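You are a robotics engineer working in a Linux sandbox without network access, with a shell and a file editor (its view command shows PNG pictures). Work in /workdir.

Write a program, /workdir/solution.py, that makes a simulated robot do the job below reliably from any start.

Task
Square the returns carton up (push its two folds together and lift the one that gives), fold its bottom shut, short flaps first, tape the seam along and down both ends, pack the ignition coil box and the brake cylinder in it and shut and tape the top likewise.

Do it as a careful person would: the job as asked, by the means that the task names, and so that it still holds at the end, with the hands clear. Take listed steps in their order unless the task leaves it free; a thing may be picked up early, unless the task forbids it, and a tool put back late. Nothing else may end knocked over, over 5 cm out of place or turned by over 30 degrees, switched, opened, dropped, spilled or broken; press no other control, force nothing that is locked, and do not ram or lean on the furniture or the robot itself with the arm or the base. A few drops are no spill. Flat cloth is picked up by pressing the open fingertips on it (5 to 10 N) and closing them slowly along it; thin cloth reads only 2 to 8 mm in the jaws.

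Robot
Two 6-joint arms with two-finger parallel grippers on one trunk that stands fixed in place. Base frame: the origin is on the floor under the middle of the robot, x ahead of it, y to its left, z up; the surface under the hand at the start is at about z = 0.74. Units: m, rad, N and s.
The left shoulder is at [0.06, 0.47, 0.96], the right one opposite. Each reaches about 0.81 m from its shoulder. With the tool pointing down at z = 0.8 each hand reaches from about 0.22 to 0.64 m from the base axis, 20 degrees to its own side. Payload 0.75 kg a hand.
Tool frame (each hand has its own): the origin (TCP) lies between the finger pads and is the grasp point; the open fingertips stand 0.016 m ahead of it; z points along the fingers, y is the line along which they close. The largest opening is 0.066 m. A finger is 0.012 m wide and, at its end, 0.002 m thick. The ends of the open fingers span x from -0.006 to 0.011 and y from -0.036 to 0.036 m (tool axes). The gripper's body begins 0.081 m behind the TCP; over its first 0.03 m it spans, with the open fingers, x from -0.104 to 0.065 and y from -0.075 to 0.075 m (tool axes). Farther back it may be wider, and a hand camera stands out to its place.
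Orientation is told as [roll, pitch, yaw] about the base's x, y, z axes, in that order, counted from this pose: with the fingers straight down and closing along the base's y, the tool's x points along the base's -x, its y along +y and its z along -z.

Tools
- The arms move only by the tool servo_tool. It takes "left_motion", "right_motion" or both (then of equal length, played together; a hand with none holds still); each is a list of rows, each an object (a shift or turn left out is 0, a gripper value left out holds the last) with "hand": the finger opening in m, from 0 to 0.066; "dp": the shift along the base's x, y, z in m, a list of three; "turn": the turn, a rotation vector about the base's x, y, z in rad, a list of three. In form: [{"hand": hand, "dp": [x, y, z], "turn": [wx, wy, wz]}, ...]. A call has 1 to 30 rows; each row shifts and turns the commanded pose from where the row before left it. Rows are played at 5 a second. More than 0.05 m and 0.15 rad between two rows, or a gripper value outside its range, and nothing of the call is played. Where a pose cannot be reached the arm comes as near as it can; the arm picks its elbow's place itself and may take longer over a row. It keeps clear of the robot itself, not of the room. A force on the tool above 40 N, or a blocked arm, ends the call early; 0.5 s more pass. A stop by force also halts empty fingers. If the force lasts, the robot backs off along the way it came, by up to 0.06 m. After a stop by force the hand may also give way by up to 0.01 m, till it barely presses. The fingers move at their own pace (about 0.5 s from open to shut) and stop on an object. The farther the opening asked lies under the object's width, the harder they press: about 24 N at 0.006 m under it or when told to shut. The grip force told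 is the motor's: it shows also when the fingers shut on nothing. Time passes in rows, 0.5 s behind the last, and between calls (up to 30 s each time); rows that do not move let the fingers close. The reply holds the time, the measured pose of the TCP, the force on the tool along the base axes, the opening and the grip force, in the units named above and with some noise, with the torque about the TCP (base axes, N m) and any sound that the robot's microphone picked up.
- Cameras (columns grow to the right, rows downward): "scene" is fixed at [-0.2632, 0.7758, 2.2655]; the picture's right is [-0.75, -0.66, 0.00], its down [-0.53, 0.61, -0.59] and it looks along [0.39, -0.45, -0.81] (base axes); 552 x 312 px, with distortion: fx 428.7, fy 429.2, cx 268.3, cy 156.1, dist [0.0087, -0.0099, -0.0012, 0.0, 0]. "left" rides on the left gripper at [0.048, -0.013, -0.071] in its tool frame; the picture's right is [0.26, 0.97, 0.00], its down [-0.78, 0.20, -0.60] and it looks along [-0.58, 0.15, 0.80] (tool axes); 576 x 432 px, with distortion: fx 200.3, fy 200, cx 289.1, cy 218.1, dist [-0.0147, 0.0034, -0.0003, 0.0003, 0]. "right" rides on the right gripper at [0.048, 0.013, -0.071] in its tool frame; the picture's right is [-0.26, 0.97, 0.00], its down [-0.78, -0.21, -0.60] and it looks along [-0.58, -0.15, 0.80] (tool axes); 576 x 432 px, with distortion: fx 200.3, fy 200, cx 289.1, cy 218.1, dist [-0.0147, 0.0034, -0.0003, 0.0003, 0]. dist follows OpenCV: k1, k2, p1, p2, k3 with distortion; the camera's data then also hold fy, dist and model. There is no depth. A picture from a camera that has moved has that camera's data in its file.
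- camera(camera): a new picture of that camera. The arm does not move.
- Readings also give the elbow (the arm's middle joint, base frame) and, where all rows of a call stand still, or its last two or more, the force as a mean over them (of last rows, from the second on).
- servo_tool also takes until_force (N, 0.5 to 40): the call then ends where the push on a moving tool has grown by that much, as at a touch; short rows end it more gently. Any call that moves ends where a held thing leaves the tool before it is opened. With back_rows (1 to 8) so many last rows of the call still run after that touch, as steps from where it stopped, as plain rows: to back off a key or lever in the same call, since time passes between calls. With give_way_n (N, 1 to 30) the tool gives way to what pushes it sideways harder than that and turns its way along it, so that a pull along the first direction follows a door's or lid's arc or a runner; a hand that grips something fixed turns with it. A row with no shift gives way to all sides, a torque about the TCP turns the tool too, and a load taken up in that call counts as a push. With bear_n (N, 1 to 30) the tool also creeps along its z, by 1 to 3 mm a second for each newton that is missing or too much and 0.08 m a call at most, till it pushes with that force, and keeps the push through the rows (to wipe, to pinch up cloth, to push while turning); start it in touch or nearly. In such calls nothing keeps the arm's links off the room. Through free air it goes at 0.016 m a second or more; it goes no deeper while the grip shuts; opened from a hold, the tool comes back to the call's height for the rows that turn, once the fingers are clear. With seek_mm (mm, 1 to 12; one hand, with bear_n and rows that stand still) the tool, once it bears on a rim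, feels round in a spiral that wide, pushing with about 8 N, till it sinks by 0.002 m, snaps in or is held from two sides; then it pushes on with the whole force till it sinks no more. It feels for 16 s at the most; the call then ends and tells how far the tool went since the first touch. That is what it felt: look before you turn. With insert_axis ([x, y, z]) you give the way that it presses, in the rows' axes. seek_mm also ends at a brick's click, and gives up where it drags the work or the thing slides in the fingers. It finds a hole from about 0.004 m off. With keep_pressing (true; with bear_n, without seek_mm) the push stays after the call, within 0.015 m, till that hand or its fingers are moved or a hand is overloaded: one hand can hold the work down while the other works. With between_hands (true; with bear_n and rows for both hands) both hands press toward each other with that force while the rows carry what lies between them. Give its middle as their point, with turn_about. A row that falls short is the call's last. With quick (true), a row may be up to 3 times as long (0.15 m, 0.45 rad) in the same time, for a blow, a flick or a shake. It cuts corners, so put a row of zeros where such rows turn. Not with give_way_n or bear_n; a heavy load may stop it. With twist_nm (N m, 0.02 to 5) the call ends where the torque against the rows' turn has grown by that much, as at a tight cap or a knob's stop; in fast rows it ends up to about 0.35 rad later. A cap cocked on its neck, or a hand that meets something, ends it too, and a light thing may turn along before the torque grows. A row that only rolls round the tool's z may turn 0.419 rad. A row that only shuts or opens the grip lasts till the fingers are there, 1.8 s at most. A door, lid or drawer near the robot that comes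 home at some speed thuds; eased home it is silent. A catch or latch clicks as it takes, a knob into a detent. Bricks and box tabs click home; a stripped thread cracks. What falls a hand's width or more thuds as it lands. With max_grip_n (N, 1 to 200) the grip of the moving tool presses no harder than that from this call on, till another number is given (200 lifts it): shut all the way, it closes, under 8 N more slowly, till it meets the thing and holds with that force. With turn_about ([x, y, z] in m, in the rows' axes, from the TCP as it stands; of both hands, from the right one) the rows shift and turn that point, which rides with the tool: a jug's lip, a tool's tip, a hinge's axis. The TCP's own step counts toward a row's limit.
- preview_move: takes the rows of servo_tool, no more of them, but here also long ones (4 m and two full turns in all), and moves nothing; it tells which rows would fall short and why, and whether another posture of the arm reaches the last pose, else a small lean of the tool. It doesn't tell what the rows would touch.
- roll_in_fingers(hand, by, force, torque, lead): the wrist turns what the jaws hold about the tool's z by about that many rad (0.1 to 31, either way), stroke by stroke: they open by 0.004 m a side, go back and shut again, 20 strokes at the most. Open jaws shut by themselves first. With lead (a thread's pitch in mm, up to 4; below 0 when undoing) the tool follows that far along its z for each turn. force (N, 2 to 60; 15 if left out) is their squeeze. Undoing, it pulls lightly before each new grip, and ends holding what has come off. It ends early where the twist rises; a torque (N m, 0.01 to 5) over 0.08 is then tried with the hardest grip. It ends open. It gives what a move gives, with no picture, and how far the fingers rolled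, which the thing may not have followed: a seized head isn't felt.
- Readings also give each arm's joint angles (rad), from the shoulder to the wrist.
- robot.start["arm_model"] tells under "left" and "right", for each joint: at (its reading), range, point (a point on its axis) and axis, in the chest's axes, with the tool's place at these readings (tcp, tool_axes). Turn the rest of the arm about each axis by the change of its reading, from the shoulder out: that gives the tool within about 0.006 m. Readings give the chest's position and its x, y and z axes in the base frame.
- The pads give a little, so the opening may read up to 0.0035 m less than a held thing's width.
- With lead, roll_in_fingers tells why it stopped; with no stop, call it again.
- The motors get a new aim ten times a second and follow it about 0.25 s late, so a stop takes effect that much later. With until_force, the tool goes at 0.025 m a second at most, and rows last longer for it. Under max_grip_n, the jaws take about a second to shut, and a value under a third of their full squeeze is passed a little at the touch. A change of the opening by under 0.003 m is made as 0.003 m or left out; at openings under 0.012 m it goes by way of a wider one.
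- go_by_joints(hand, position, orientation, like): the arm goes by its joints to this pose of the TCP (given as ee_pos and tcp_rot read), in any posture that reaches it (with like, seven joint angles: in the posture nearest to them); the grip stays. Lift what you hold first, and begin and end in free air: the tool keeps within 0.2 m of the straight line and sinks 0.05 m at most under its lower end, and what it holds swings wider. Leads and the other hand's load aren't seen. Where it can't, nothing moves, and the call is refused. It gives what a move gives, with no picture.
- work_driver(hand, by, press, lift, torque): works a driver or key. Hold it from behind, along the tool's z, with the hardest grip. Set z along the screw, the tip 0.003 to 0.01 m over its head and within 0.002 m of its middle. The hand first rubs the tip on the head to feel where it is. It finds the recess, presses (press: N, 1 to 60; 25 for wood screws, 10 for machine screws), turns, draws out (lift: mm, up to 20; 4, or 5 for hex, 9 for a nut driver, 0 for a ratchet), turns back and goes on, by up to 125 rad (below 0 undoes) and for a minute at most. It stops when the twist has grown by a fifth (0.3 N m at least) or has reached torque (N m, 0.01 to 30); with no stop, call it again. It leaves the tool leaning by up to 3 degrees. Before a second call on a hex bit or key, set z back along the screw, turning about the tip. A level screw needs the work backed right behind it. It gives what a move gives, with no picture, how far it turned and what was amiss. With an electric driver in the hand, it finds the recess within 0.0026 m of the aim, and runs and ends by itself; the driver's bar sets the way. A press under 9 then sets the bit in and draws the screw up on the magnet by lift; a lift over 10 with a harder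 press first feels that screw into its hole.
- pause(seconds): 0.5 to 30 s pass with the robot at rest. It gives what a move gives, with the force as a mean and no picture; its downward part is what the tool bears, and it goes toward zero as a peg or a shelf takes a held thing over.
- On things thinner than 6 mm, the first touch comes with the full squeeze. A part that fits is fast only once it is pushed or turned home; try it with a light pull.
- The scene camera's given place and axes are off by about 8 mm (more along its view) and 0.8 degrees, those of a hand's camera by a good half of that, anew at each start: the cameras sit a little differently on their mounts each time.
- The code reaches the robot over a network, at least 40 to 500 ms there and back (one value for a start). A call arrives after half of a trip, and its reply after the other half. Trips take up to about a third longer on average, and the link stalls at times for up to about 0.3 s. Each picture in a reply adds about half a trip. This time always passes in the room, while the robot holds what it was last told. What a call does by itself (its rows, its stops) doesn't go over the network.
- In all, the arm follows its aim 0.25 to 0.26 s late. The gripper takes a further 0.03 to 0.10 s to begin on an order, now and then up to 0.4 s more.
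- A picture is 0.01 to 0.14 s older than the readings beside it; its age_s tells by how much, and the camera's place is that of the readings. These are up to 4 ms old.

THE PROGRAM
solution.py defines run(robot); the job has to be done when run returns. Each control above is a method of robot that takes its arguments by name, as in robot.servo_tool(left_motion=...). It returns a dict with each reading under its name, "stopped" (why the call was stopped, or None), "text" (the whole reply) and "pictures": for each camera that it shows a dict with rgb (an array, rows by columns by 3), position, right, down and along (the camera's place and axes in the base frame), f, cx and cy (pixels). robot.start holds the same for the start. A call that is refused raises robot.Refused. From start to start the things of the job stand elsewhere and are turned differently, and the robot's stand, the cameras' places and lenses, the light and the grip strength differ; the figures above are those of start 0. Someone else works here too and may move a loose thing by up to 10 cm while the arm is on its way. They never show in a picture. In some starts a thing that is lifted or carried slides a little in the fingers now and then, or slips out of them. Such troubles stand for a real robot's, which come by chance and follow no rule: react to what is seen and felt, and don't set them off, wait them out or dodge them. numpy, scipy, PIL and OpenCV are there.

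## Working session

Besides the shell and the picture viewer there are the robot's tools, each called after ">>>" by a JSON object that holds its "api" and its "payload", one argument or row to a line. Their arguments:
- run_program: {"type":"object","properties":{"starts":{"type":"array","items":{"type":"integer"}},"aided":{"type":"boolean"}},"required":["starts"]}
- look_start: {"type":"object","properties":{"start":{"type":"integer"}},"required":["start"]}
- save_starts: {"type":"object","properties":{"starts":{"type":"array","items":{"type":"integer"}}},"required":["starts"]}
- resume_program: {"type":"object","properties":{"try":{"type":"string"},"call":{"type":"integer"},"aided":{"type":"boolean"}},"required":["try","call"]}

Start 0 reads:
t: 0.0
left_ee_pos: [0.3347, 0.2503, 1.0469]
left_tcp_rot: [0.007, 0.011, 0.0]
left_contact_force: [0.2, -0.2, -0.1]
left_torque: [0.0, -0.01, 0.02]
left_width: 0.066
left_grasp_force: 0.1
left_joint angles: [0.674, -0.016, 0.0, 1.635, 0.002, 1.536, 0.674]
left_elbow: [0.103, 0.436, 1.261]
right_ee_pos: [0.3451, -0.0704, 1.0104]
right_tcp_rot: [-0.016, 0.011, 0.004]
right_contact_force: [0.1, 0.0, -0.8]
right_torque: [0.03, -0.01, 0.02]
right_width: 0.066
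right_grasp_force: 0.0
right_joint angles: [0.951, 0.496, 0.0, 1.026, 0.0, 1.637, 0.946]
right_elbow: [0.1729, -0.3108, 1.1961]
chest position: [0.0001, 0.0001, 0.96]
chest axes: [[1.0, 0.0, 0.0], [0.0, 1.0, 0.0], [0.0, 0.0, 1.0]]
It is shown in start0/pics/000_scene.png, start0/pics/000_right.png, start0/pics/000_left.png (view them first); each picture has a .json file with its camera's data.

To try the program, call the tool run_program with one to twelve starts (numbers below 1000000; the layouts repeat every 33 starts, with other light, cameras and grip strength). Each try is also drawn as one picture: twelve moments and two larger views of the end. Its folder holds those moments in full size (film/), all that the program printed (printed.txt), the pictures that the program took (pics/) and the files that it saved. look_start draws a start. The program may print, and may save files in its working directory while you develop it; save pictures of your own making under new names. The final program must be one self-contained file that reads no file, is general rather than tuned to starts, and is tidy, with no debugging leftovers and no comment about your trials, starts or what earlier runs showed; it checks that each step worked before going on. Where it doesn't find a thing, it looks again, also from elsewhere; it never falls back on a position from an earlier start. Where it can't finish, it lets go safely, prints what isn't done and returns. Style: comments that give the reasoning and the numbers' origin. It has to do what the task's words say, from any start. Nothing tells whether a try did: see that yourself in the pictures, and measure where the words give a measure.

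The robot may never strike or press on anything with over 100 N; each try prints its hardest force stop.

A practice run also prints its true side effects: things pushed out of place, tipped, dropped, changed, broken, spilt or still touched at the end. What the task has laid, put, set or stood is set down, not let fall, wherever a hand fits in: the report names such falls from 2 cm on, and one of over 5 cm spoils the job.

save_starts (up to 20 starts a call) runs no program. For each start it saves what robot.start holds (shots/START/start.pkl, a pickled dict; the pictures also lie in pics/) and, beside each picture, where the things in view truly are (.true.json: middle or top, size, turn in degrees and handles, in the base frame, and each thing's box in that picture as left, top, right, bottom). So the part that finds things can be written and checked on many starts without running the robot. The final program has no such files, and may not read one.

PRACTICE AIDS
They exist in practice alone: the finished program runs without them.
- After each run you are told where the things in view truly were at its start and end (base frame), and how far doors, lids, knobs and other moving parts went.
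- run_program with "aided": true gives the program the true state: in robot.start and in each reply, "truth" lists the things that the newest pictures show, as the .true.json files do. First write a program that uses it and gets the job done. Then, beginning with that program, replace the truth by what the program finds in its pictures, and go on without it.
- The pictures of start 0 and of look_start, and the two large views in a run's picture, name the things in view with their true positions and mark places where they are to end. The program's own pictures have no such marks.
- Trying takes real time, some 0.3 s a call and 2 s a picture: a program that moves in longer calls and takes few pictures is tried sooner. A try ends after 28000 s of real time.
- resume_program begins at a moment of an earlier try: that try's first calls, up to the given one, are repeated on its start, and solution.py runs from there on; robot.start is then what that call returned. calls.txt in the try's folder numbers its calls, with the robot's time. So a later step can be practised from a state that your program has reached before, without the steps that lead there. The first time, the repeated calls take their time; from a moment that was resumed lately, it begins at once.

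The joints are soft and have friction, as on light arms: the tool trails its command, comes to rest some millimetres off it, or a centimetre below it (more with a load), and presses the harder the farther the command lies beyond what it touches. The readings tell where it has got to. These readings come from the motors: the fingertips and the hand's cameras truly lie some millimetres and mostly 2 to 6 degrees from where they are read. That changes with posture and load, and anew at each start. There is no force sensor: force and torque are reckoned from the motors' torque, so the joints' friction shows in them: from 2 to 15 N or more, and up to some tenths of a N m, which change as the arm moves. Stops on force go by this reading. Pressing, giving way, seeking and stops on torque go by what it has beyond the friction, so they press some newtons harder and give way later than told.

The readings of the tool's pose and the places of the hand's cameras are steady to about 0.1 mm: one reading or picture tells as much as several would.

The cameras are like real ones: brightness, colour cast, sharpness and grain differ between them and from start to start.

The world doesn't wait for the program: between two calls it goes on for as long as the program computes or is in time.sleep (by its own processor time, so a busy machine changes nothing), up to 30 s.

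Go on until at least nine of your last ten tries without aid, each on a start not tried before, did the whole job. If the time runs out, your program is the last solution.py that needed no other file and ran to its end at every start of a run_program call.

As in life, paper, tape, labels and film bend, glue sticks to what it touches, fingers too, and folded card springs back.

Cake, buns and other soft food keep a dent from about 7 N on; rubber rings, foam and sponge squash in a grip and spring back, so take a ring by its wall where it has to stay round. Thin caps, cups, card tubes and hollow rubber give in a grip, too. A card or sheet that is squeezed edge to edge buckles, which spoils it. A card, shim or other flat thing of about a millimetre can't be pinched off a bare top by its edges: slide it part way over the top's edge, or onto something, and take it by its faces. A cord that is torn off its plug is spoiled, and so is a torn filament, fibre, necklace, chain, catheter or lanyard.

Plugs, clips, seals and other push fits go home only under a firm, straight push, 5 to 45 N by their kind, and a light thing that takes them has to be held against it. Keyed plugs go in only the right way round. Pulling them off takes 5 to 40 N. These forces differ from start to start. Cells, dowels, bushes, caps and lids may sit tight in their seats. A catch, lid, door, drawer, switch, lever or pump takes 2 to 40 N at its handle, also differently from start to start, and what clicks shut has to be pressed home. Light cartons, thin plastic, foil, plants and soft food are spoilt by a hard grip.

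```bash
cd /workdir; ls -laR . | head -50; nproc; free -g; python3 -c "import sys; print(sys.version)"; pip list 2>/dev/null | head -50
```

```text
.:
total 16
drwxr-xr-x  4 agent agent 4096 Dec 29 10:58 .
drwxr-xr-x 22 root  root  4096 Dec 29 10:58 ..
drwxr-xr-x  2 agent agent 4096 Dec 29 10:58 pics
drwxr-xr-x  3 agent agent 4096 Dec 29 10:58 start0

./pics:
total 8
drwxr-xr-x 2 agent agent 4096 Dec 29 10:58 .
drwxr-xr-x 4 agent agent 4096 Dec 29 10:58 ..

./start0:
total 12
drwxr-xr-x 3 agent agent 4096 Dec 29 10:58 .
drwxr-xr-x 4 agent agent 4096 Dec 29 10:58 ..
drwxr-xr-x 2 agent agent 4096 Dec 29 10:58 pics

./start0/pics:
total 992
drwxr-xr-x 2 agent agent   4096 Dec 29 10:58 .
drwxr-xr-x 3 agent agent   4096 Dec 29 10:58 ..
-rw-r--r-- 1 agent agent    275 Jan  1  1970 000_left.json
-rw-r--r-- 1 agent agent 367598 Jan  1  1970 000_left.png
-rw-r--r-- 1 agent agent    278 Jan  1  1970 000_right.json
-rw-r--r-- 1 agent agent 341610 Jan  1  1970 000_right.png
-rw-r--r-- 1 agent agent    274 Jan  1  1970 000_scene.json
-rw-r--r-- 1 agent agent 280721 Jan  1  1970 000_scene.png
2
               total        used        free      shared  buff/cache   available
Mem:               3           0           3           0           0           3
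Swap:              0           0           0
3.13.15 (main, Aug  5 2026, 12:25:43) [GCC 15.3.0]
```

View /workdir/start0/pics/000_scene.png

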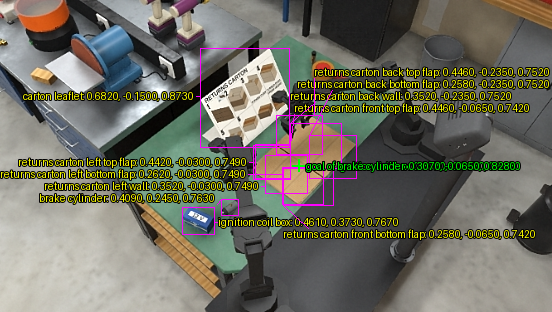

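View /workdir/start0/pics/000_right.png

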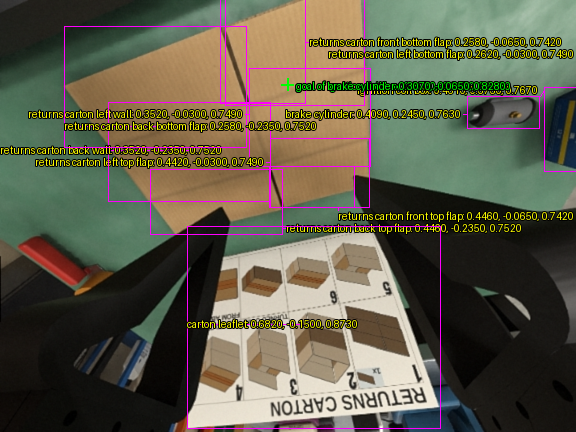

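View /workdir/start0/pics/000_left.png

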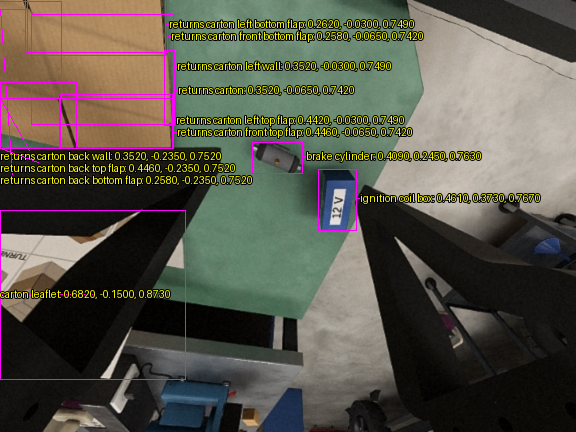

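>>> {"api": "save_starts", "payload": {
  "starts": [0,1,2,3,4,5,6,7,8,9,10,11,12,13,14,15,16,17,18,19]
}}

```text
shots/0: start.pkl, pics/000_scene.true.json, pics/000_right.true.json, pics/000_left.true.json
shots/1: start.pkl, pics/000_scene.true.json, pics/000_right.true.json, pics/000_left.true.json
shots/2: start.pkl, pics/000_scene.true.json, pics/000_right.true.json, pics/000_left.true.json
shots/3: start.pkl, pics/000_scene.true.json, pics/000_right.true.json, pics/000_left.true.json
shots/4: start.pkl, pics/000_scene.true.json, pics/000_right.true.json, pics/000_left.true.json
shots/5: start.pkl, pics/000_scene.true.json, pics/000_right.true.json, pics/000_left.true.json
shots/6: start.pkl, pics/000_scene.true.json, pics/000_right.true.json, pics/000_left.true.json
shots/7: start.pkl, pics/000_scene.true.json, pics/000_right.true.json, pics/000_left.true.json
shots/8: start.pkl, pics/000_scene.true.json, pics/000_right.true.json, pics/000_left.true.json
shots/9: start.pkl, pics/000_scene.true.json, pics/000_right.true.json, pics/000_left.true.json
shots/10: start.pkl, pics/000_scene.true.json, pics/000_right.true.json, pics/000_left.true.json
shots/11: start.pkl, pics/000_scene.true.json, pics/000_right.true.json, pics/000_left.true.json
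shots/12: start.pkl, pics/000_scene.true.json, pics/000_right.true.json, pics/000_left.true.json
shots/13: start.pkl, pics/000_scene.true.json, pics/000_right.true.json, pics/000_left.true.json
shots/14: start.pkl, pics/000_scene.true.json, pics/000_right.true.json, pics/000_left.true.json
shots/15: start.pkl, pics/000_scene.true.json, pics/000_right.true.json, pics/000_left.true.json
shots/16: start.pkl, pics/000_scene.true.json, pics/000_right.true.json, pics/000_left.true.json
shots/17: start.pkl, pics/000_scene.true.json, pics/000_right.true.json, pics/000_left.true.json
shots/18: start.pkl, pics/000_scene.true.json, pics/000_right.true.json, pics/000_left.true.json
shots/19: start.pkl, pics/000_scene.true.json, pics/000_right.true.json, pics/000_left.true.json
```

```bash
cd /workdir; cat start0/pics/*.json; python3 -c "
import numpy, scipy, PIL, cv2; print(numpy.__version__, scipy.__version__, PIL.__version__, cv2.__version__)"; python3 -c "import matplotlib" ; python3 -c "import mujoco"; which gcc g++
```

```text
{"position": [0.2856, 0.2364, 1.118], "right": [-0.2552, 0.9668, 0.0105], "down": [0.7825, 0.2001, 0.5897], "along": [0.568, 0.1587, -0.8076], "f": 200.3, "cx": 289.1, "cy": 218.1, "fy": 200.0, "dist": [-0.0147, 0.0034, -0.0003, 0.0003, 0], "model": "radial", "age_s": 0.038}{"position": [0.298, -0.0562, 1.082], "right": [0.2519, 0.9676, -0.0169], "down": [0.7826, -0.1934, 0.5917], "along": [0.5693, -0.1624, -0.8059], "f": 200.3, "cx": 289.1, "cy": 218.1, "fy": 200.0, "dist": [-0.0147, 0.0034, -0.0003, 0.0003, 0], "model": "radial", "age_s": 0.019}{"position": [-0.2632, 0.7758, 2.2655], "right": [-0.753, -0.6581, 0.0], "down": [-0.5304, 0.6069, -0.5919], "along": [0.3895, -0.4457, -0.806], "f": 428.7, "cx": 268.3, "cy": 156.1, "fy": 429.2, "dist": [0.0087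, -0.0099, -0.0012, 0.0, 0], "model": "radial", "age_s": 0.063}2.3.5 1.16.1 12.3.0 4.12.0Traceback (most recent call last):
  File "<string>", line 1, in <module>
    import matplotlib
ModuleNotFoundError: No module named 'matplotlib'
which: no gcc in (/usr/local/sbin:/usr/local/bin:/usr/sbin:/usr/bin:/sbin:/bin)
which: no g++ in (/usr/local/sbin:/usr/local/bin:/usr/sbin:/usr/bin:/sbin:/bin)
```

```bash
cd /workdir; ls -R shots/0; for f in shots/0/pics/*.true.json; do echo $f; cat $f; echo; done; python3 -c "
import pickle
d=pickle.load(open('shots/0/start.pkl','rb'))
for k,v in d.items():
    if k=='pictures':
        for c,p in v.items():
            print(c,{kk:(vv if kk!='rgb' else vv.shape) for kk,vv in p.items()})
    else: print(k,repr(v))
"
```

```text
shots/0:
pics
start.pkl

shots/0/pics:
000_left.json
000_left.png
000_left.true.json
000_right.json
000_right.png
000_right.true.json
000_scene.json
000_scene.png
000_scene.true.json
shots/0/pics/000_left.true.json
{"time_s": 0.0, "things": [{"name": "returns carton", "centre": [0.352, -0.065, 0.742], "size": [0.24, 0.101, 0.004], "yaw": -90.0, "tilt": 0, "foot_top_z": [0.74, 0.743], "box": [164, 50, 174, 125]}, {"name": "ignition coil box", "centre": [0.461, 0.373, 0.767], "size": [0.11, 0.05, 0.055], "yaw": -166.0, "tilt": 0, "foot_top_z": [0.74, 0.795], "box": [318, 169, 356, 230]}, {"name": "returns carton inside", "top": [0.307, -0.065, 0.828], "size": [0.228, 0.158], "yaw": -90.0}, {"name": "brake cylinder", "centre": [0.409, 0.245, 0.763], "size": [0.092, 0.038, 0.046], "yaw": 80.0, "tilt": 0, "foot_top_z": [0.74, 0.786], "box": [252, 142, 302, 173]}, {"name": "returns carton left wall", "centre": [0.352, -0.03, 0.749], "moves": "turns", "axis": [-1.0, 0.0, 0.0], "pivot": [0.352, -0.115, 0.75], "now": 2.0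, "shut_open": [90.0, 0.0], "box": [31, 14, 173, 124]}, {"name": "returns carton left bottom flap", "centre": [0.262, -0.03, 0.749], "handles": [[0.227, -0.057, 0.75]], "moves": "turns", "axis": [0.0, -1.0, 0.03], "pivot": [0.305, -0.03, 0.749], "now": 0.0, "shut_open": [90.0, 0.0], "box": [27, -1, 165, 55]}, {"name": "returns carton front bottom flap", "centre": [0.258, -0.065, 0.742], "handles": [[0.223, -0.026, 0.742]], "moves": "turns", "axis": [0.0, 1.0, 0.0], "pivot": [0.301, -0.065, 0.742], "now": 0.0, "shut_open": [90.0, 0.0], "box": [25, -1, 167, 52]}, {"name": "returns carton left top flap", "centre": [0.442, -0.03, 0.749], "handles": [[0.477, -0.03, 0.749]], "moves": "turns", "axis": [0.0, 1.0, -0.03], "pivot": [0.399, -0.03, 0.749], "now": 0.0, "shut_open": [90.0, 0.0], "box": [60, 94, 172, 148]}, {"name": "returns carton front top flap", "centre": [0.446, -0.065, 0.742], "handles": [[0.481, -0.065, 0.742]], "moves": "turns", "axis": [0.0, -1.0, 0.0], "pivot": [0.403, -0.065, 0.742], "now": 0.0, "shut_open": [90.0, 0.0], "box": [59, 98, 173, 148]}, {"name": "returns carton back wall", "centre": [0.352, -0.235, 0.752], "moves": "turns", "axis": [-1.0, 0.0, 0.0], "pivot": [0.352, -0.355, 0.75], "now": 178.0, "shut_open": [90.0, 0.0], "box": [-2, 1, 61, 98]}, {"name": "returns carton back bottom flap", "centre": [0.258, -0.235, 0.752], "handles": [[0.223, -0.274, 0.752]], "moves": "turns", "axis": [0.0, -1.0, 0.0], "pivot": [0.301, -0.235, 0.752], "now": 0.0, "shut_open": [90.0, 0.0], "box": [-2, -2, 27, 9]}, {"name": "returns carton back top flap", "centre": [0.446, -0.235, 0.752], "handles": [[0.481, -0.235, 0.752]], "moves": "turns", "axis": [0.0, 1.0, 0.0], "pivot": [0.403, -0.235, 0.752], "now": 0.0, "shut_open": [90.0, 0.0], "box": [0, 82, 76, 148]}, {"name":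 "carton leaflet", "centre": [0.682, -0.15, 0.873], "size": [0.42, 0.193, 0.265], "yaw": -90.0, "tilt": 0, "foot_top_z": [0.74, 1.005], "box": [0, 210, 185, 379]}]}
shots/0/pics/000_right.true.json
{"time_s": 0.0, "things": [{"name": "returns carton", "centre": [0.352, -0.065, 0.742], "size": [0.24, 0.101, 0.004], "yaw": -90.0, "tilt": 0, "foot_top_z": [0.74, 0.743]}, {"name": "ignition coil box", "centre": [0.461, 0.373, 0.767], "size": [0.11, 0.05, 0.055], "yaw": -166.0, "tilt": 0, "foot_top_z": [0.74, 0.795], "box": [544, 87, 579, 171]}, {"name": "returns carton inside", "top": [0.307, -0.065, 0.828], "size": [0.228, 0.158], "yaw": -90.0}, {"name": "brake cylinder", "centre": [0.409, 0.245, 0.763], "size": [0.092, 0.038, 0.046], "yaw": 80.0, "tilt": 0, "foot_top_z": [0.74, 0.786], "box": [467, 96, 539, 128]}, {"name": "returns carton left wall", "centre": [0.352, -0.03, 0.749], "moves": "turns", "axis": [-1.0, 0.0, 0.0], "pivot": [0.352, -0.115, 0.75], "now": 2.0, "shut_open": [90.0, 0.0], "box": [249, 68, 370, 166]}, {"name": "returns carton left bottom flap", "centre": [0.262, -0.03, 0.749], "handles": [[0.227, -0.057, 0.75]], "moves": "turns", "axis": [0.0, -1.0, 0.03], "pivot": [0.305, -0.03, 0.749], "now": 0.0, "shut_open": [90.0, 0.0], "box": [225, -1, 364, 105]}, {"name": "returns carton front bottom flap", "centre": [0.258, -0.065, 0.742], "handles": [[0.223, -0.026, 0.742]], "moves": "turns", "axis": [0.0, 1.0, 0.0], "pivot": [0.301, -0.065, 0.742], "now": 0.0, "shut_open": [90.0, 0.0], "box": [220, -1, 305, 103]}, {"name": "returns carton left top flap", "centre": [0.442, -0.03, 0.749], "handles": [[0.477, -0.03, 0.749]], "moves": "turns", "axis": [0.0, 1.0, -0.03], "pivot": [0.399, -0.03, 0.749], "now": 0.0, "shut_open": [90.0, 0.0], "box": [270, 138, 369,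 207]}, {"name": "returns carton front top flap", "centre": [0.446, -0.065, 0.742], "handles": [[0.481, -0.065, 0.742]], "moves": "turns", "axis": [0.0, -1.0, 0.0], "pivot": [0.403, -0.065, 0.742], "now": 0.0, "shut_open": [90.0, 0.0], "box": [269, 166, 354, 207]}, {"name": "returns carton back wall", "centre": [0.352, -0.235, 0.752], "moves": "turns", "axis": [-1.0, 0.0, 0.0], "pivot": [0.352, -0.355, 0.75], "now": 178.0, "shut_open": [90.0, 0.0], "box": [108, 102, 270, 201]}, {"name": "returns carton back bottom flap", "centre": [0.258, -0.235, 0.752], "handles": [[0.223, -0.274, 0.752]], "moves": "turns", "axis": [0.0, -1.0, 0.0], "pivot": [0.301, -0.235, 0.752], "now": 0.0, "shut_open": [90.0, 0.0], "box": [64, 26, 246, 147]}, {"name": "returns carton back top flap", "centre": [0.446, -0.235, 0.752], "handles": [[0.481, -0.235, 0.752]], "moves": "turns", "axis": [0.0, 1.0, 0.0], "pivot": [0.403, -0.235, 0.752], "now": 0.0, "shut_open": [90.0, 0.0], "box": [150, 169, 282, 234]}, {"name": "carton leaflet", "centre": [0.682, -0.15, 0.873], "size": [0.42, 0.193, 0.265], "yaw": -90.0, "tilt": 0, "foot_top_z": [0.74, 1.005], "box": [187, 226, 440, 428]}]}
shots/0/pics/000_scene.true.json
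{"time_s": 0.0, "things": [{"name": "returns carton", "centre": [0.352, -0.065, 0.742], "size": [0.24, 0.101, 0.004], "yaw": -90.0, "tilt": 0, "foot_top_z": [0.74, 0.743]}, {"name": "ignition coil box", "centre": [0.461, 0.373, 0.767], "size": [0.11, 0.05, 0.055], "yaw": -166.0, "tilt": 0, "foot_top_z": [0.74, 0.795], "box": [182, 207, 214, 234]}, {"name": "returns carton inside", "top": [0.307, -0.065, 0.828], "size": [0.228, 0.158], "yaw": -90.0}, {"name": "brake cylinder", "centre": [0.409, 0.245, 0.763], "size": [0.092, 0.038, 0.046], "yaw": 80.0, "tilt": 0, "foot_top_z": [0.74, 0.786], "box": [221, 199, 238, 215]}, {"name": "returns carton left wall", "centre": [0.352, -0.03, 0.749], "moves": "turns", "axis": [-1.0, 0.0, 0.0], "pivot": [0.352, -0.115, 0.75], "now": 2.0, "shut_open": [90.0, 0.0], "box": [265, 155, 307, 193]}, {"name": "returns carton left bottom flap", "centre": [0.262, -0.03, 0.749], "handles": [[0.227, -0.057, 0.75]], "moves": "turns", "axis": [0.0, -1.0, 0.03], "pivot": [0.305, -0.03, 0.749], "now": 0.0, "shut_open": [90.0, 0.0], "box": [282, 167, 323, 204]}, {"name": "returns carton front bottom flap", "centre": [0.258, -0.065, 0.742], "handles": [[0.223, -0.026, 0.742]], "moves": "turns", "axis": [0.0, 1.0, 0.0], "pivot": [0.301, -0.065, 0.742], "now": 0.0, "shut_open": [90.0, 0.0], "box": [283, 168, 333, 205]}, {"name": "returns carton left top flap", "centre": [0.442, -0.03, 0.749], "handles": [[0.477, -0.03, 0.749]], "moves": "turns", "axis": [0.0, 1.0, -0.03], "pivot": [0.399, -0.03, 0.749], "now": 0.0, "shut_open": [90.0, 0.0], "box": [253, 145, 290, 179]}, {"name": "returns carton front top flap", "centre": [0.446, -0.065, 0.742], "handles": [[0.481, -0.065, 0.742]], "moves": "turns", "axis": [0.0, -1.0, 0.0], "pivot": [0.403, -0.065, 0.742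], "now": 0.0, "shut_open": [90.0, 0.0], "box": [255, 144, 290, 178]}, {"name": "returns carton back wall", "centre": [0.352, -0.235, 0.752], "moves": "turns", "axis": [-1.0, 0.0, 0.0], "pivot": [0.352, -0.355, 0.75], "now": 178.0, "shut_open": [90.0, 0.0], "box": [290, 123, 341, 168]}, {"name": "returns carton back bottom flap", "centre": [0.258, -0.235, 0.752], "handles": [[0.223, -0.274, 0.752]], "moves": "turns", "axis": [0.0, -1.0, 0.0], "pivot": [0.301, -0.235, 0.752], "now": 0.0, "shut_open": [90.0, 0.0], "box": [309, 135, 356, 178]}, {"name": "returns carton back top flap", "centre": [0.446, -0.235, 0.752], "handles": [[0.481, -0.235, 0.752]], "moves": "turns", "axis": [0.0, 1.0, 0.0], "pivot": [0.403, -0.235, 0.752], "now": 0.0, "shut_open": [90.0, 0.0], "box": [276, 115, 322, 154]}, {"name": "carton leaflet", "centre": [0.682, -0.15, 0.873], "size": [0.42, 0.193, 0.265], "yaw": -90.0, "tilt": 0, "foot_top_z": [0.74, 1.005], "box": [200, 48, 289, 147]}]}
stopped None
text 't: 0.0\nleft_ee_pos: [0.3347, 0.2503, 1.0469]\nleft_tcp_rot: [0.007, 0.011, 0.0]\nleft_contact_force: [0.2, -0.2, -0.1]\nleft_torque: [0.0, -0.01, 0.02]\nleft_width: 0.066\nleft_grasp_force: 0.1\nleft_joint angles: [0.674, -0.016, 0.0, 1.635, 0.002, 1.536, 0.674]\nleft_elbow: [0.103, 0.436, 1.261]\nright_ee_pos: [0.3451, -0.0704, 1.0104]\nright_tcp_rot: [-0.016, 0.011, 0.004]\nright_contact_force: [0.1, 0.0, -0.8]\nright_torque: [0.03, -0.01, 0.02]\nright_width: 0.066\nright_grasp_force: 0.0\nright_joint angles: [0.951, 0.496, 0.0, 1.026, 0.0, 1.637, 0.946]\nright_elbow: [0.1729, -0.3108, 1.1961]\nchest position: [0.0001, 0.0001, 0.96]\nchest axes: [[1.0, 0.0, 0.0], [0.0, 1.0, 0.0], [0.0, 0.0, 1.0]]'
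t 0.0
left_ee_pos [0.3347, 0.2503, 1.0469]
left_tcp_rot [0.007, 0.011, 0.0]
left_contact_force [0.2, -0.2, -0.1]
left_torque [0.0, -0.01, 0.02]
left_width 0.066
left_grasp_force 0.1
left_joint angles [0.674, -0.016, 0.0, 1.635, 0.002, 1.536, 0.674]
left_elbow [0.103, 0.436, 1.261]
right_ee_pos [0.3451, -0.0704, 1.0104]
right_tcp_rot [-0.016, 0.011, 0.004]
right_contact_force [0.1, 0.0, -0.8]
right_torque [0.03, -0.01, 0.02]
right_width 0.066
right_grasp_force 0.0
right_joint angles [0.951, 0.496, 0.0, 1.026, 0.0, 1.637, 0.946]
right_elbow [0.1729, -0.3108, 1.1961]
chest position [0.0001, 0.0001, 0.96]
chest axes [[1.0, 0.0, 0.0], [0.0, 1.0, 0.0], [0.0, 0.0, 1.0]]
scene {'position': array([-0.2632,  0.7758,  2.2655]), 'right': array([-0.753 , -0.6581,  0.    ]), 'down': array([-0.5304,  0.6069, -0.5919]), 'along': array([ 0.3895, -0.4457, -0.806 ]), 'f': 428.7, 'cx': 268.3, 'cy': 156.1, 'fy': 429.2, 'dist': array([ 0.0087, -0.0099, -0.0012,  0.    ,  0.    ]), 'model': 'radial', 'age_s': 0.063, 'rgb': (312, 552, 3)}
right {'position': array([ 0.298 , -0.0562,  1.082 ]), 'right': array([ 0.2519,  0.9676, -0.0169]), 'down': array([ 0.7826, -0.1934,  0.5917]), 'along': array([ 0.5693, -0.1624, -0.8059]), 'f': 200.3, 'cx': 289.1, 'cy': 218.1, 'fy': 200.0, 'dist': array([-0.0147,  0.0034, -0.0003,  0.0003,  0.    ]), 'model': 'radial', 'age_s': 0.019, 'rgb': (432, 576, 3)}
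left {'position': array([0.2856, 0.2364, 1.118 ]), 'right': array([-0.2552,  0.9668,  0.0105]), 'down': array([0.7825, 0.2001, 0.5897]), 'along': array([ 0.568 ,  0.1587, -0.8076]), 'f': 200.3, 'cx': 289.1, 'cy': 218.1, 'fy': 200.0, 'dist': array([-0.0147,  0.0034, -0.0003,  0.0003,  0.    ]), 'model': 'radial', 'age_s': 0.038, 'rgb': (432, 576, 3)}
arm_model {'left': {'at': [0.6744, -0.01588, 0.0, 1.63485, 0.0014, 1.53659, 0.673], 'range': [[-3.05433, 3.05433], [-1.81514, 1.22173], [0.0, 0.0], [0.03491, 3.10669], [-3.05433, 3.05433], [-1.8326, 2.19911], [-3.05433, 3.05433]], 'point': [[0.06, 0.47, -0.048], [0.06, 0.47, 0.0], [0.06, 0.47, 0.0], [0.1028, 0.4358, 0.3009], [0.2588, 0.3111, 0.2913], [0.3368, 0.2487, 0.2865], [0.3356, 0.2495, 0.1817]], 'axis': [[0.0, 0.0, -1.0], [0.6244, 0.7811, 0.0], [0.0, 0.0, 0.0], [0.6244, 0.7811, 0.0], [-0.7802, 0.6237, 0.0481], [0.6244, 0.7811, -0.0014], [0.0118, -0.0077, 0.9999]], 'slides': [False, False, False, False, False, False, False], 'tcp': [0.3346, 0.2502, 0.0867], 'tool_axes': [[-0.9999, 0.0005, 0.011], [0.0006, 1.0, 0.0077], [-0.011, 0.0077, -0.9999]]}, 'right': {'at': [0.95103, 0.49585, 0.0, 1.02643, 0.00017, 1.63799, 0.94597], 'range': [[-3.05433, 3.05433], [-1.81514, 1.22173], [0.0, 0.0], [0.03491, 3.10669], [-3.05433, 3.05433], [-1.8326, 2.19911], [-3.05433, 3.05433]], 'point': [[0.06, -0.47, -0.0481], [0.06, -0.47, 0.0], [0.06, -0.47, 0.0], [0.1733, -0.3112, 0.2355], [0.2894, -0.1486, 0.2452], [0.3474, -0.0673, 0.2501], [0.3462, -0.0688, 0.1454]], 'axis': [[0.0, 0.0, 1.0], [-0.814, 0.5808, 0.0], [0.0, 0.0, 0.0], [-0.814, 0.5808, 0.0], [0.5802, 0.8131, 0.0485], [-0.814, 0.5808, 0.0001], [-0.0109, -0.0151, -0.9998]], 'slides': [False, False, False, False, False, False, False], 'tcp': [0.3453, -0.0703, 0.0504], 'tool_axes':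 [[-0.9999, -0.0043, 0.0102], [-0.0044, 0.9999, -0.015], [-0.0101, -0.0151, -0.9998]]}}
```

>>> {"api": "save_starts", "payload": {
  "starts": [20,21,22,23,24,25,26,27,28,29,30,31,32]
}}

```text
shots/20: start.pkl, pics/000_scene.true.json, pics/000_right.true.json, pics/000_left.true.json
shots/21: start.pkl, pics/000_scene.true.json, pics/000_right.true.json, pics/000_left.true.json
shots/22: start.pkl, pics/000_scene.true.json, pics/000_right.true.json, pics/000_left.true.json
shots/23: start.pkl, pics/000_scene.true.json, pics/000_right.true.json, pics/000_left.true.json
shots/24: start.pkl, pics/000_scene.true.json, pics/000_right.true.json, pics/000_left.true.json
shots/25: start.pkl, pics/000_scene.true.json, pics/000_right.true.json, pics/000_left.true.json
shots/26: start.pkl, pics/000_scene.true.json, pics/000_right.true.json, pics/000_left.true.json
shots/27: start.pkl, pics/000_scene.true.json, pics/000_right.true.json, pics/000_left.true.json
shots/28: start.pkl, pics/000_scene.true.json, pics/000_right.true.json, pics/000_left.true.json
shots/29: start.pkl, pics/000_scene.true.json, pics/000_right.true.json, pics/000_left.true.json
shots/30: start.pkl, pics/000_scene.true.json, pics/000_right.true.json, pics/000_left.true.json
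shots/31: start.pkl, pics/000_scene.true.json, pics/000_right.true.json, pics/000_left.true.json
shots/32: start.pkl, pics/000_scene.true.json, pics/000_right.true.json, pics/000_left.true.json
```

```bash
cd /workdir; mkdir -p dev view; cat > dev/up.py <<'E'
import sys, cv2, numpy as np
def up(src, dst, s=2.5, box=None):
    im=cv2.imread(src)
    if box: im=im[box[1]:box[3],box[0]:box[2]]
    cv2.imwrite(dst, cv2.resize(im,None,fx=s,fy=s,interpolation=cv2.INTER_CUBIC))
if __name__=='__main__':
    a=sys.argv
    up(a[1],a[2],float(a[3]) if len(a)>3 else 2.5, [int(x) for x in a[4:8]] if len(a)>4 else None)
E
python3 dev/up.py shots/0/pics/000_scene.png view/a.png 5 160 20 420 290
python3 dev/up.py shots/0/pics/000_right.png view/b.png 2.5
python3 - <<'E'
import json,glob,pickle
for s in range(33):
    T={}
    for c in ['scene','left','right']:
        for t in json.load(open(f'/workdir/shots/{s}/pics/000_{c}.true.json'))['things']:
            T[t['name']]=t
    d=pickle.load(open(f'/workdir/shots/{s}/start.pkl','rb'))
    print(s, d['left_ee_pos'], d['right_ee_pos'], d['chest position'], d['pictures']['scene']['position'])
    for n,t in T.items():
        if 'flap' in n or 'wall' in n: continue
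        print('    ',n,t.get('centre',t.get('top')),t.get('size'),t.get('yaw'))
E
```

```text
0 [0.3347, 0.2503, 1.0469] [0.3451, -0.0704, 1.0104] [0.0001, 0.0001, 0.96] [-0.2632  0.7758  2.2655]
     returns carton [0.352, -0.065, 0.742] [0.24, 0.101, 0.004] -90.0
     ignition coil box [0.461, 0.373, 0.767] [0.11, 0.05, 0.055] -166.0
     returns carton inside [0.307, -0.065, 0.828] [0.228, 0.158] -90.0
     brake cylinder [0.409, 0.245, 0.763] [0.092, 0.038, 0.046] 80.0
     carton leaflet [0.682, -0.15, 0.873] [0.42, 0.193, 0.265] -90.0
1 [0.3422, 0.2398, 1.0927] [0.3292, -0.1261, 1.0529] [-0.0, -0.0, 0.9601] [-0.1716  1.2729  1.7086]
     returns carton [0.323, -0.015, 0.742] [0.24, 0.101, 0.004] -65.0
     ignition coil box [0.54, 0.191, 0.767] [0.11, 0.05, 0.055] -119.0
     returns carton inside [0.283, -0.034, 0.828] [0.228, 0.158] -65.0
     brake cylinder [0.342, 0.187, 0.763] [0.092, 0.038, 0.046] -175.0
     carton leaflet [0.687, -0.186, 0.873] [0.42, 0.193, 0.265] -98.0
2 [0.3494, 0.6858, 0.9606] [0.3743, -0.1835, 0.9897] [0.0001, -0.0, 0.9601] [-0.2151  0.0365  2.2125]
     ignition coil box [0.499, 0.161, 0.767] [0.11, 0.05, 0.055] -40.0
     returns carton inside [0.268, -0.162, 0.828] [0.228, 0.158] -71.0
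     brake cylinder [0.626, 0.211, 0.763] [0.092, 0.038, 0.046] 146.0
     carton leaflet [0.65, -0.244, 0.873] [0.42, 0.193, 0.265] -77.0
3 [0.3552, 0.6773, 0.9525] [0.3496, -0.2285, 0.9893] [-0.0, -0.0001, 0.96] [0.0242 0.762  1.6636]
     ignition coil box [0.704, 0.193, 0.767] [0.11, 0.05, 0.055] -130.0
     returns carton inside [0.321, -0.162, 0.828] [0.228, 0.158] -94.0
     brake cylinder [0.317, 0.132, 0.763] [0.092, 0.038, 0.046] -172.0
     carton leaflet [0.726, -0.273, 0.873] [0.42, 0.193, 0.265] -89.0
4 [0.3524, 0.6837, 1.0307] [0.3068, -0.1755, 1.0801] [0.0001, 0.0001, 0.96] [-0.3761  0.8721  1.817 ]
     ignition coil box [0.608, 0.241, 0.767] [0.11, 0.05, 0.055] 120.0
     returns carton inside [0.372, -0.168, 0.828] [0.228, 0.158] -111.0
     brake cylinder [0.375, 0.157, 0.763] [0.092, 0.038, 0.046] 0.0
5 [0.3396, 0.0953, 0.9854] [0.3702, -0.1931, 1.034] [0.0, -0.0001, 0.9599] [ 0.2087 -0.8213  1.4335]
     returns carton [0.324, -0.128, 0.742] [0.24, 0.101, 0.004] -95.0
     ignition coil box [0.553, 0.152, 0.767] [0.11, 0.05, 0.055] -76.0
     returns carton inside [0.28, -0.124, 0.828] [0.228, 0.158] -95.0
     brake cylinder [0.297, 0.09, 0.763] [0.092, 0.038, 0.046] -83.0
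     carton leaflet [0.695, -0.247, 0.873] [0.42, 0.193, 0.265] -90.0
6 [0.3859, 0.2844, 1.0641] [0.3507, -0.0266, 0.9612] [0.0002, 0.0, 0.96] [-0.0602 -0.6625  1.4224]
     returns carton [0.292, -0.022, 0.742] [0.24, 0.101, 0.004] -81.0
     ignition coil box [0.59, 0.384, 0.767] [0.11, 0.05, 0.055] 70.0
     returns carton inside [0.248, -0.029, 0.828] [0.228, 0.158] -81.0
     brake cylinder [0.419, 0.368, 0.763] [0.092, 0.038, 0.046] 177.0
     carton leaflet [0.623, -0.199, 0.873] [0.42, 0.193, 0.265] -101.0
7 [0.2645, 0.1179, 1.0717] [0.328, -0.1304, 1.035] [-0.0001, -0.0, 0.96] [-0.1728  0.8743  2.127 ]
     ignition coil box [0.473, 0.193, 0.767] [0.11, 0.05, 0.055] -48.0
     returns carton inside [0.354, -0.112, 0.828] [0.228, 0.158] -108.0
     brake cylinder [0.341, 0.281, 0.763] [0.092, 0.038, 0.046] -71.0
8 [0.3314, 0.1216, 1.0424] [0.3287, -0.128, 0.9879] [-0.0, -0.0001, 0.96] [-0.3357 -0.6875  1.7474]
     returns carton [0.339, -0.084, 0.742] [0.24, 0.101, 0.004] -86.0
     ignition coil box [0.301, 0.204, 0.767] [0.11, 0.05, 0.055] 62.0
     returns carton inside [0.295, -0.087, 0.828] [0.228, 0.158] -86.0
     brake cylinder [0.477, 0.148, 0.763] [0.092, 0.038, 0.046] 57.0
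     carton leaflet [0.719, -0.267, 0.873] [0.42, 0.193, 0.265] -98.0
9 [0.3323, 0.7098, 1.034] [0.3233, -0.1429, 1.0305] [0.0001, -0.0, 0.9601] [-0.0808 -0.5284  2.055 ]
     ignition coil box [0.69, 0.216, 0.767] [0.11, 0.05, 0.055] 174.0
     returns carton inside [0.299, -0.124, 0.828] [0.228, 0.158] -62.0
     brake cylinder [0.517, 0.166, 0.763] [0.092, 0.038, 0.046] -156.0
     carton leaflet [0.718, -0.198, 0.873] [0.42, 0.193, 0.265] -88.0
10 [0.3361, 0.248, 1.055] [0.347, -0.0577, 0.9624] [0.0, -0.0, 0.9599] [ 0.1755 -0.6902  1.5019]
     returns carton [0.304, -0.039, 0.742] [0.24, 0.101, 0.004] -72.0
     ignition coil box [0.502, 0.327, 0.767] [0.11, 0.05, 0.055] 165.0
     returns carton inside [0.262, -0.052, 0.828] [0.228, 0.158] -72.0
     brake cylinder [0.379, 0.3, 0.763] [0.092, 0.038, 0.046] 51.0
     carton leaflet [0.646, -0.019, 0.873] [0.42, 0.193, 0.265] -87.0
11 [0.3331, 0.7104, 1.0805] [0.3314, -0.1189, 1.0032] [-0.0001, -0.0001, 0.96] [-0.0342 -1.0581  2.2108]
     ignition coil box [0.593, 0.185, 0.767] [0.11, 0.05, 0.055] 95.0
     returns carton inside [0.436, -0.138, 0.828] [0.228, 0.158] -111.0
     brake cylinder [0.442, 0.32, 0.763] [0.092, 0.038, 0.046] -156.0
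12 [0.3842, 0.1633, 0.9848] [0.2664, -0.1116, 1.0824] [-0.0001, 0.0, 0.9599] [ 0.1256 -0.6502  1.4661]
     returns carton [0.333, -0.089, 0.742] [0.24, 0.101, 0.004] -99.0
     ignition coil box [0.313, 0.227, 0.767] [0.11, 0.05, 0.055] -43.0
     returns carton inside [0.289, -0.083, 0.828] [0.228, 0.158] -99.0
     brake cylinder [0.45, 0.188, 0.763] [0.092, 0.038, 0.046] -130.0
     carton leaflet [0.65, -0.08, 0.873] [0.42, 0.193, 0.265] -89.0
13 [0.2701, 0.1029, 1.0755] [0.3934, -0.2573, 1.0427] [0.0001, 0.0, 0.9602] [ 0.1459 -0.7763  1.4364]
     returns carton [0.32, -0.142, 0.742] [0.24, 0.101, 0.004] -67.0
     ignition coil box [0.422, 0.237, 0.767] [0.11, 0.05, 0.055] -5.0
     returns carton inside [0.28, -0.16, 0.828] [0.228, 0.158] -67.0
     brake cylinder [0.287, 0.197, 0.763] [0.092, 0.038, 0.046] -78.0
     carton leaflet [0.601, -0.096, 0.873] [0.42, 0.193, 0.265] -72.0
14 [0.3384, 0.1, 1.0308] [0.3503, -0.2274, 1.0793] [0.0001, -0.0, 0.9601] [0.424  0.5212 1.5344]
     returns carton [0.429, -0.169, 0.742] [0.24, 0.101, 0.004] -68.0
     ignition coil box [0.628, 0.156, 0.767] [0.11, 0.05, 0.055] -136.0
     returns carton inside [0.387, -0.186, 0.828] [0.228, 0.158] -68.0
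     brake cylinder [0.501, 0.225, 0.763] [0.092, 0.038, 0.046] 86.0
15 [0.3799, 0.6365, 0.9749] [0.3592, -0.265, 1.0201] [0.0001, -0.0001, 0.96] [ 0.2867 -0.8663  1.4877]
     ignition coil box [0.721, 0.23, 0.767] [0.11, 0.05, 0.055] -3.0
     returns carton inside [0.394, -0.266, 0.828] [0.228, 0.158] -88.0
     brake cylinder [0.304, 0.088, 0.763] [0.092, 0.038, 0.046] -58.0
     carton leaflet [0.755, -0.288, 0.873] [0.42, 0.193, 0.265] -73.0
16 [0.3931, 0.2585, 1.0422] [0.3899, -0.1452, 0.9629] [-0.0001, 0.0002, 0.9599] [-0.0632  0.4729  1.5575]
     returns carton [0.256, -0.053, 0.742] [0.24, 0.101, 0.004] -85.0
     ignition coil box [0.55, 0.165, 0.767] [0.11, 0.05, 0.055] -19.0
     returns carton inside [0.211, -0.057, 0.828] [0.228, 0.158] -85.0
     brake cylinder [0.437, 0.29, 0.763] [0.092, 0.038, 0.046] 60.0
     carton leaflet [0.566, -0.284, 0.873] [0.42, 0.193, 0.265] -97.0
17 [0.2997, 0.7435, 1.0724] [0.2813, -0.0637, 1.0568] [0.0001, -0.0, 0.9601] [ 0.0686 -1.2799  2.0166]
     ignition coil box [0.666, 0.223, 0.767] [0.11, 0.05, 0.055] 169.0
     returns carton inside [0.299, -0.062, 0.828] [0.228, 0.158] -63.0
     brake cylinder [0.429, 0.225, 0.763] [0.092, 0.038, 0.046] 109.0
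18 [0.2859, 0.7541, 1.0578] [0.3395, -0.0954, 1.0421] [-0.0002, 0.0001, 0.9599] [-0.4075  1.1257  2.202 ]
     ignition coil box [0.587, 0.282, 0.767] [0.11, 0.05, 0.055] 99.0
     returns carton inside [0.423, -0.054, 0.828] [0.228, 0.158] -97.0
     brake cylinder [0.418, 0.357, 0.763] [0.092, 0.038, 0.046] -19.0
     carton leaflet [0.734, -0.072, 0.873] [0.42, 0.193, 0.265] -93.0
19 [0.3759, 0.1802, 0.9917] [0.3368, -0.1046, 1.0317] [0.0001, 0.0003, 0.96] [-0.2585  0.4681  1.4309]
     returns carton [0.302, -0.115, 0.742] [0.24, 0.101, 0.004] -90.0
     ignition coil box [0.446, 0.272, 0.767] [0.11, 0.05, 0.055] 111.0
     returns carton inside [0.257, -0.115, 0.828] [0.228, 0.158] -90.0
     brake cylinder [0.289, 0.209, 0.763] [0.092, 0.038, 0.046] -92.0
     carton leaflet [0.632, -0.2, 0.873] [0.42, 0.193, 0.265] -90.0
20 [0.3137, 0.1624, 1.0767] [0.3278, -0.13, 1.009] [0.0001, 0.0002, 0.9601] [-0.2353 -0.4422  1.8546]
     returns carton [0.359, -0.067, 0.742] [0.24, 0.101, 0.004] -90.0
     ignition coil box [0.491, 0.191, 0.767] [0.11, 0.05, 0.055] 36.0
     returns carton inside [0.315, -0.067, 0.828] [0.228, 0.158] -90.0
     brake cylinder [0.324, 0.199, 0.763] [0.092, 0.038, 0.046] 8.0
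     carton leaflet [0.694, -0.216, 0.873] [0.42, 0.193, 0.265] -105.0
21 [0.3462, 0.0632, 0.9938] [0.3594, -0.2893, 1.0185] [0.0, 0.0, 0.96] [ 0.1847 -0.8491  1.4487]
     returns carton [0.347, -0.184, 0.742] [0.24, 0.101, 0.004] -66.0
     ignition coil box [0.503, 0.188, 0.767] [0.11, 0.05, 0.055] 6.0
     returns carton inside [0.307, -0.202, 0.828] [0.228, 0.158] -66.0
     brake cylinder [0.459, 0.087, 0.763] [0.092, 0.038, 0.046] 145.0
     carton leaflet [0.656, -0.17, 0.873] [0.42, 0.193, 0.265] -83.0
22 [0.3201, 0.7225, 1.0333] [0.2612, -0.124, 1.0912] [0.0001, -0.0, 0.96] [-0.1091  0.7148  1.6447]
     returns carton [0.402, -0.115, 0.742] [0.24, 0.101, 0.004] -90.0
     ignition coil box [0.633, 0.23, 0.767] [0.11, 0.05, 0.055] -58.0
     returns carton inside [0.357, -0.115, 0.828] [0.228, 0.158] -90.0
     brake cylinder [0.454, 0.282, 0.763] [0.092, 0.038, 0.046] -35.0
23 [0.3192, 0.7223, 0.9909] [0.3283, -0.1286, 1.0045] [0.0001, 0.0001, 0.9601] [0.1029 0.7944 1.6736]
     returns carton [0.426, -0.123, 0.742] [0.24, 0.101, 0.004] -108.0
     ignition coil box [0.729, 0.248, 0.767] [0.11, 0.05, 0.055] 86.0
     returns carton inside [0.383, -0.11, 0.828] [0.228, 0.158] -108.0
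     brake cylinder [0.355, 0.277, 0.763] [0.092, 0.038, 0.046] 159.0
     carton leaflet [0.741, -0.206, 0.873] [0.42, 0.193, 0.265] -92.0
24 [0.4201, 0.4319, 1.0833] [0.3523, -0.0159, 0.9921] [-0.0001, -0.0001, 0.9601] [0.0584 0.7705 1.9205]
     returns carton [0.343, 0.031, 0.742] [0.24, 0.101, 0.004] -94.0
     ignition coil box [0.335, 0.405, 0.767] [0.11, 0.05, 0.055] -166.0
     returns carton inside [0.298, 0.034, 0.828] [0.228, 0.158] -94.0
     brake cylinder [0.309, 0.289, 0.763] [0.092, 0.038, 0.046] 114.0
     carton leaflet [0.659, 0.013, 0.873] [0.42, 0.193, 0.265] -101.0
25 [0.412, 0.7737, 0.9484] [0.3279, -0.1307, 1.0534] [-0.0, 0.0, 0.9601] [-0.0452  0.8274  1.6998]
     ignition coil box [0.547, 0.209, 0.767] [0.11, 0.05, 0.055] -125.0
     returns carton inside [0.35, -0.109, 0.828] [0.228, 0.158] -99.0
     brake cylinder [0.448, 0.141, 0.763] [0.092, 0.038, 0.046] -77.0
     carton leaflet [0.671, -0.309, 0.873] [0.42, 0.193, 0.265] -101.0
26 [0.3705, 0.6573, 1.0362] [0.3874, -0.2894, 1.0732] [-0.0, 0.0001, 0.9601] [ 0.1102 -0.8148  1.4635]
     ignition coil box [0.389, 0.264, 0.767] [0.11, 0.05, 0.055] 1.0
     returns carton inside [0.257, -0.215, 0.828] [0.228, 0.158] -90.0
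     brake cylinder [0.586, 0.155, 0.763] [0.092, 0.038, 0.046] 92.0
     carton leaflet [0.632, -0.3, 0.873] [0.42, 0.193, 0.265] -90.0
27 [0.3169, 0.7263, 1.0429] [0.3176, -0.1548, 1.0588] [-0.0, -0.0001, 0.9599] [ 0.1565 -0.8243  1.2145]
     ignition coil box [0.716, 0.269, 0.767] [0.11, 0.05, 0.055] 83.0
     returns carton inside [0.259, -0.095, 0.828] [0.228, 0.158] -86.0
     brake cylinder [0.582, 0.183, 0.763] [0.092, 0.038, 0.046] 79.0
     carton leaflet [0.622, -0.1, 0.873] [0.42, 0.193, 0.265] -85.0
28 [0.3511, 0.6831, 0.953] [0.3633, -0.2051, 1.0203] [0.0, -0.0001, 0.9601] [0.0659 0.7764 1.6387]
     ignition coil box [0.616, 0.212, 0.767] [0.11, 0.05, 0.055] 148.0
     returns carton inside [0.443, -0.192, 0.828] [0.228, 0.158] -91.0
     brake cylinder [0.382, 0.217, 0.763] [0.092, 0.038, 0.046] 104.0
29 [0.3445, 0.6949, 1.037] [0.3142, -0.1608, 1.0841] [0.0, -0.0001, 0.96] [ 0.1468 -0.7261  1.5416]
     ignition coil box [0.59, 0.237, 0.767] [0.11, 0.05, 0.055] -8.0
     returns carton inside [0.331, -0.145, 0.828] [0.228, 0.158] -117.0
     brake cylinder [0.37, 0.191, 0.763] [0.092, 0.038, 0.046] -121.0
30 [0.3808, 0.6342, 0.9519] [0.343, -0.2387, 1.0196] [0.0002, 0.0001, 0.9602] [-0.2174  0.5933  1.6638]
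     returns carton [0.302, -0.215, 0.742] [0.24, 0.101, 0.004] -90.0
     ignition coil box [0.549, 0.153, 0.767] [0.11, 0.05, 0.055] -67.0
     returns carton inside [0.257, -0.215, 0.828] [0.228, 0.158] -90.0
     brake cylinder [0.341, 0.135, 0.763] [0.092, 0.038, 0.046] -44.0
     carton leaflet [0.632, -0.3, 0.873] [0.42, 0.193, 0.265] -90.0
31 [0.3619, 0.6672, 0.9564] [0.335, -0.2497, 1.0281] [0.0001, 0.0001, 0.96] [-0.0552  0.5574  1.7736]
     returns carton [0.346, -0.167, 0.742] [0.24, 0.101, 0.004] -73.0
     ignition coil box [0.544, 0.141, 0.767] [0.11, 0.05, 0.055] -100.0
     returns carton inside [0.304, -0.18, 0.828] [0.228, 0.158] -73.0
     brake cylinder [0.424, 0.162, 0.763] [0.092, 0.038, 0.046] -81.0
32 [0.3281, 0.713, 0.9982] [0.3216, -0.1458, 1.043] [0.0, 0.0, 0.9598] [ 0.0694 -0.9633  1.6546]
     ignition coil box [0.429, 0.136, 0.767] [0.11, 0.05, 0.055] 163.0
     returns carton inside [0.316, -0.088, 0.828] [0.228, 0.158] -92.0
     brake cylinder [0.634, 0.186, 0.763] [0.092, 0.038, 0.046] 64.0
     carton leaflet [0.658, -0.208, 0.873] [0.42, 0.193, 0.265] -88.0
```

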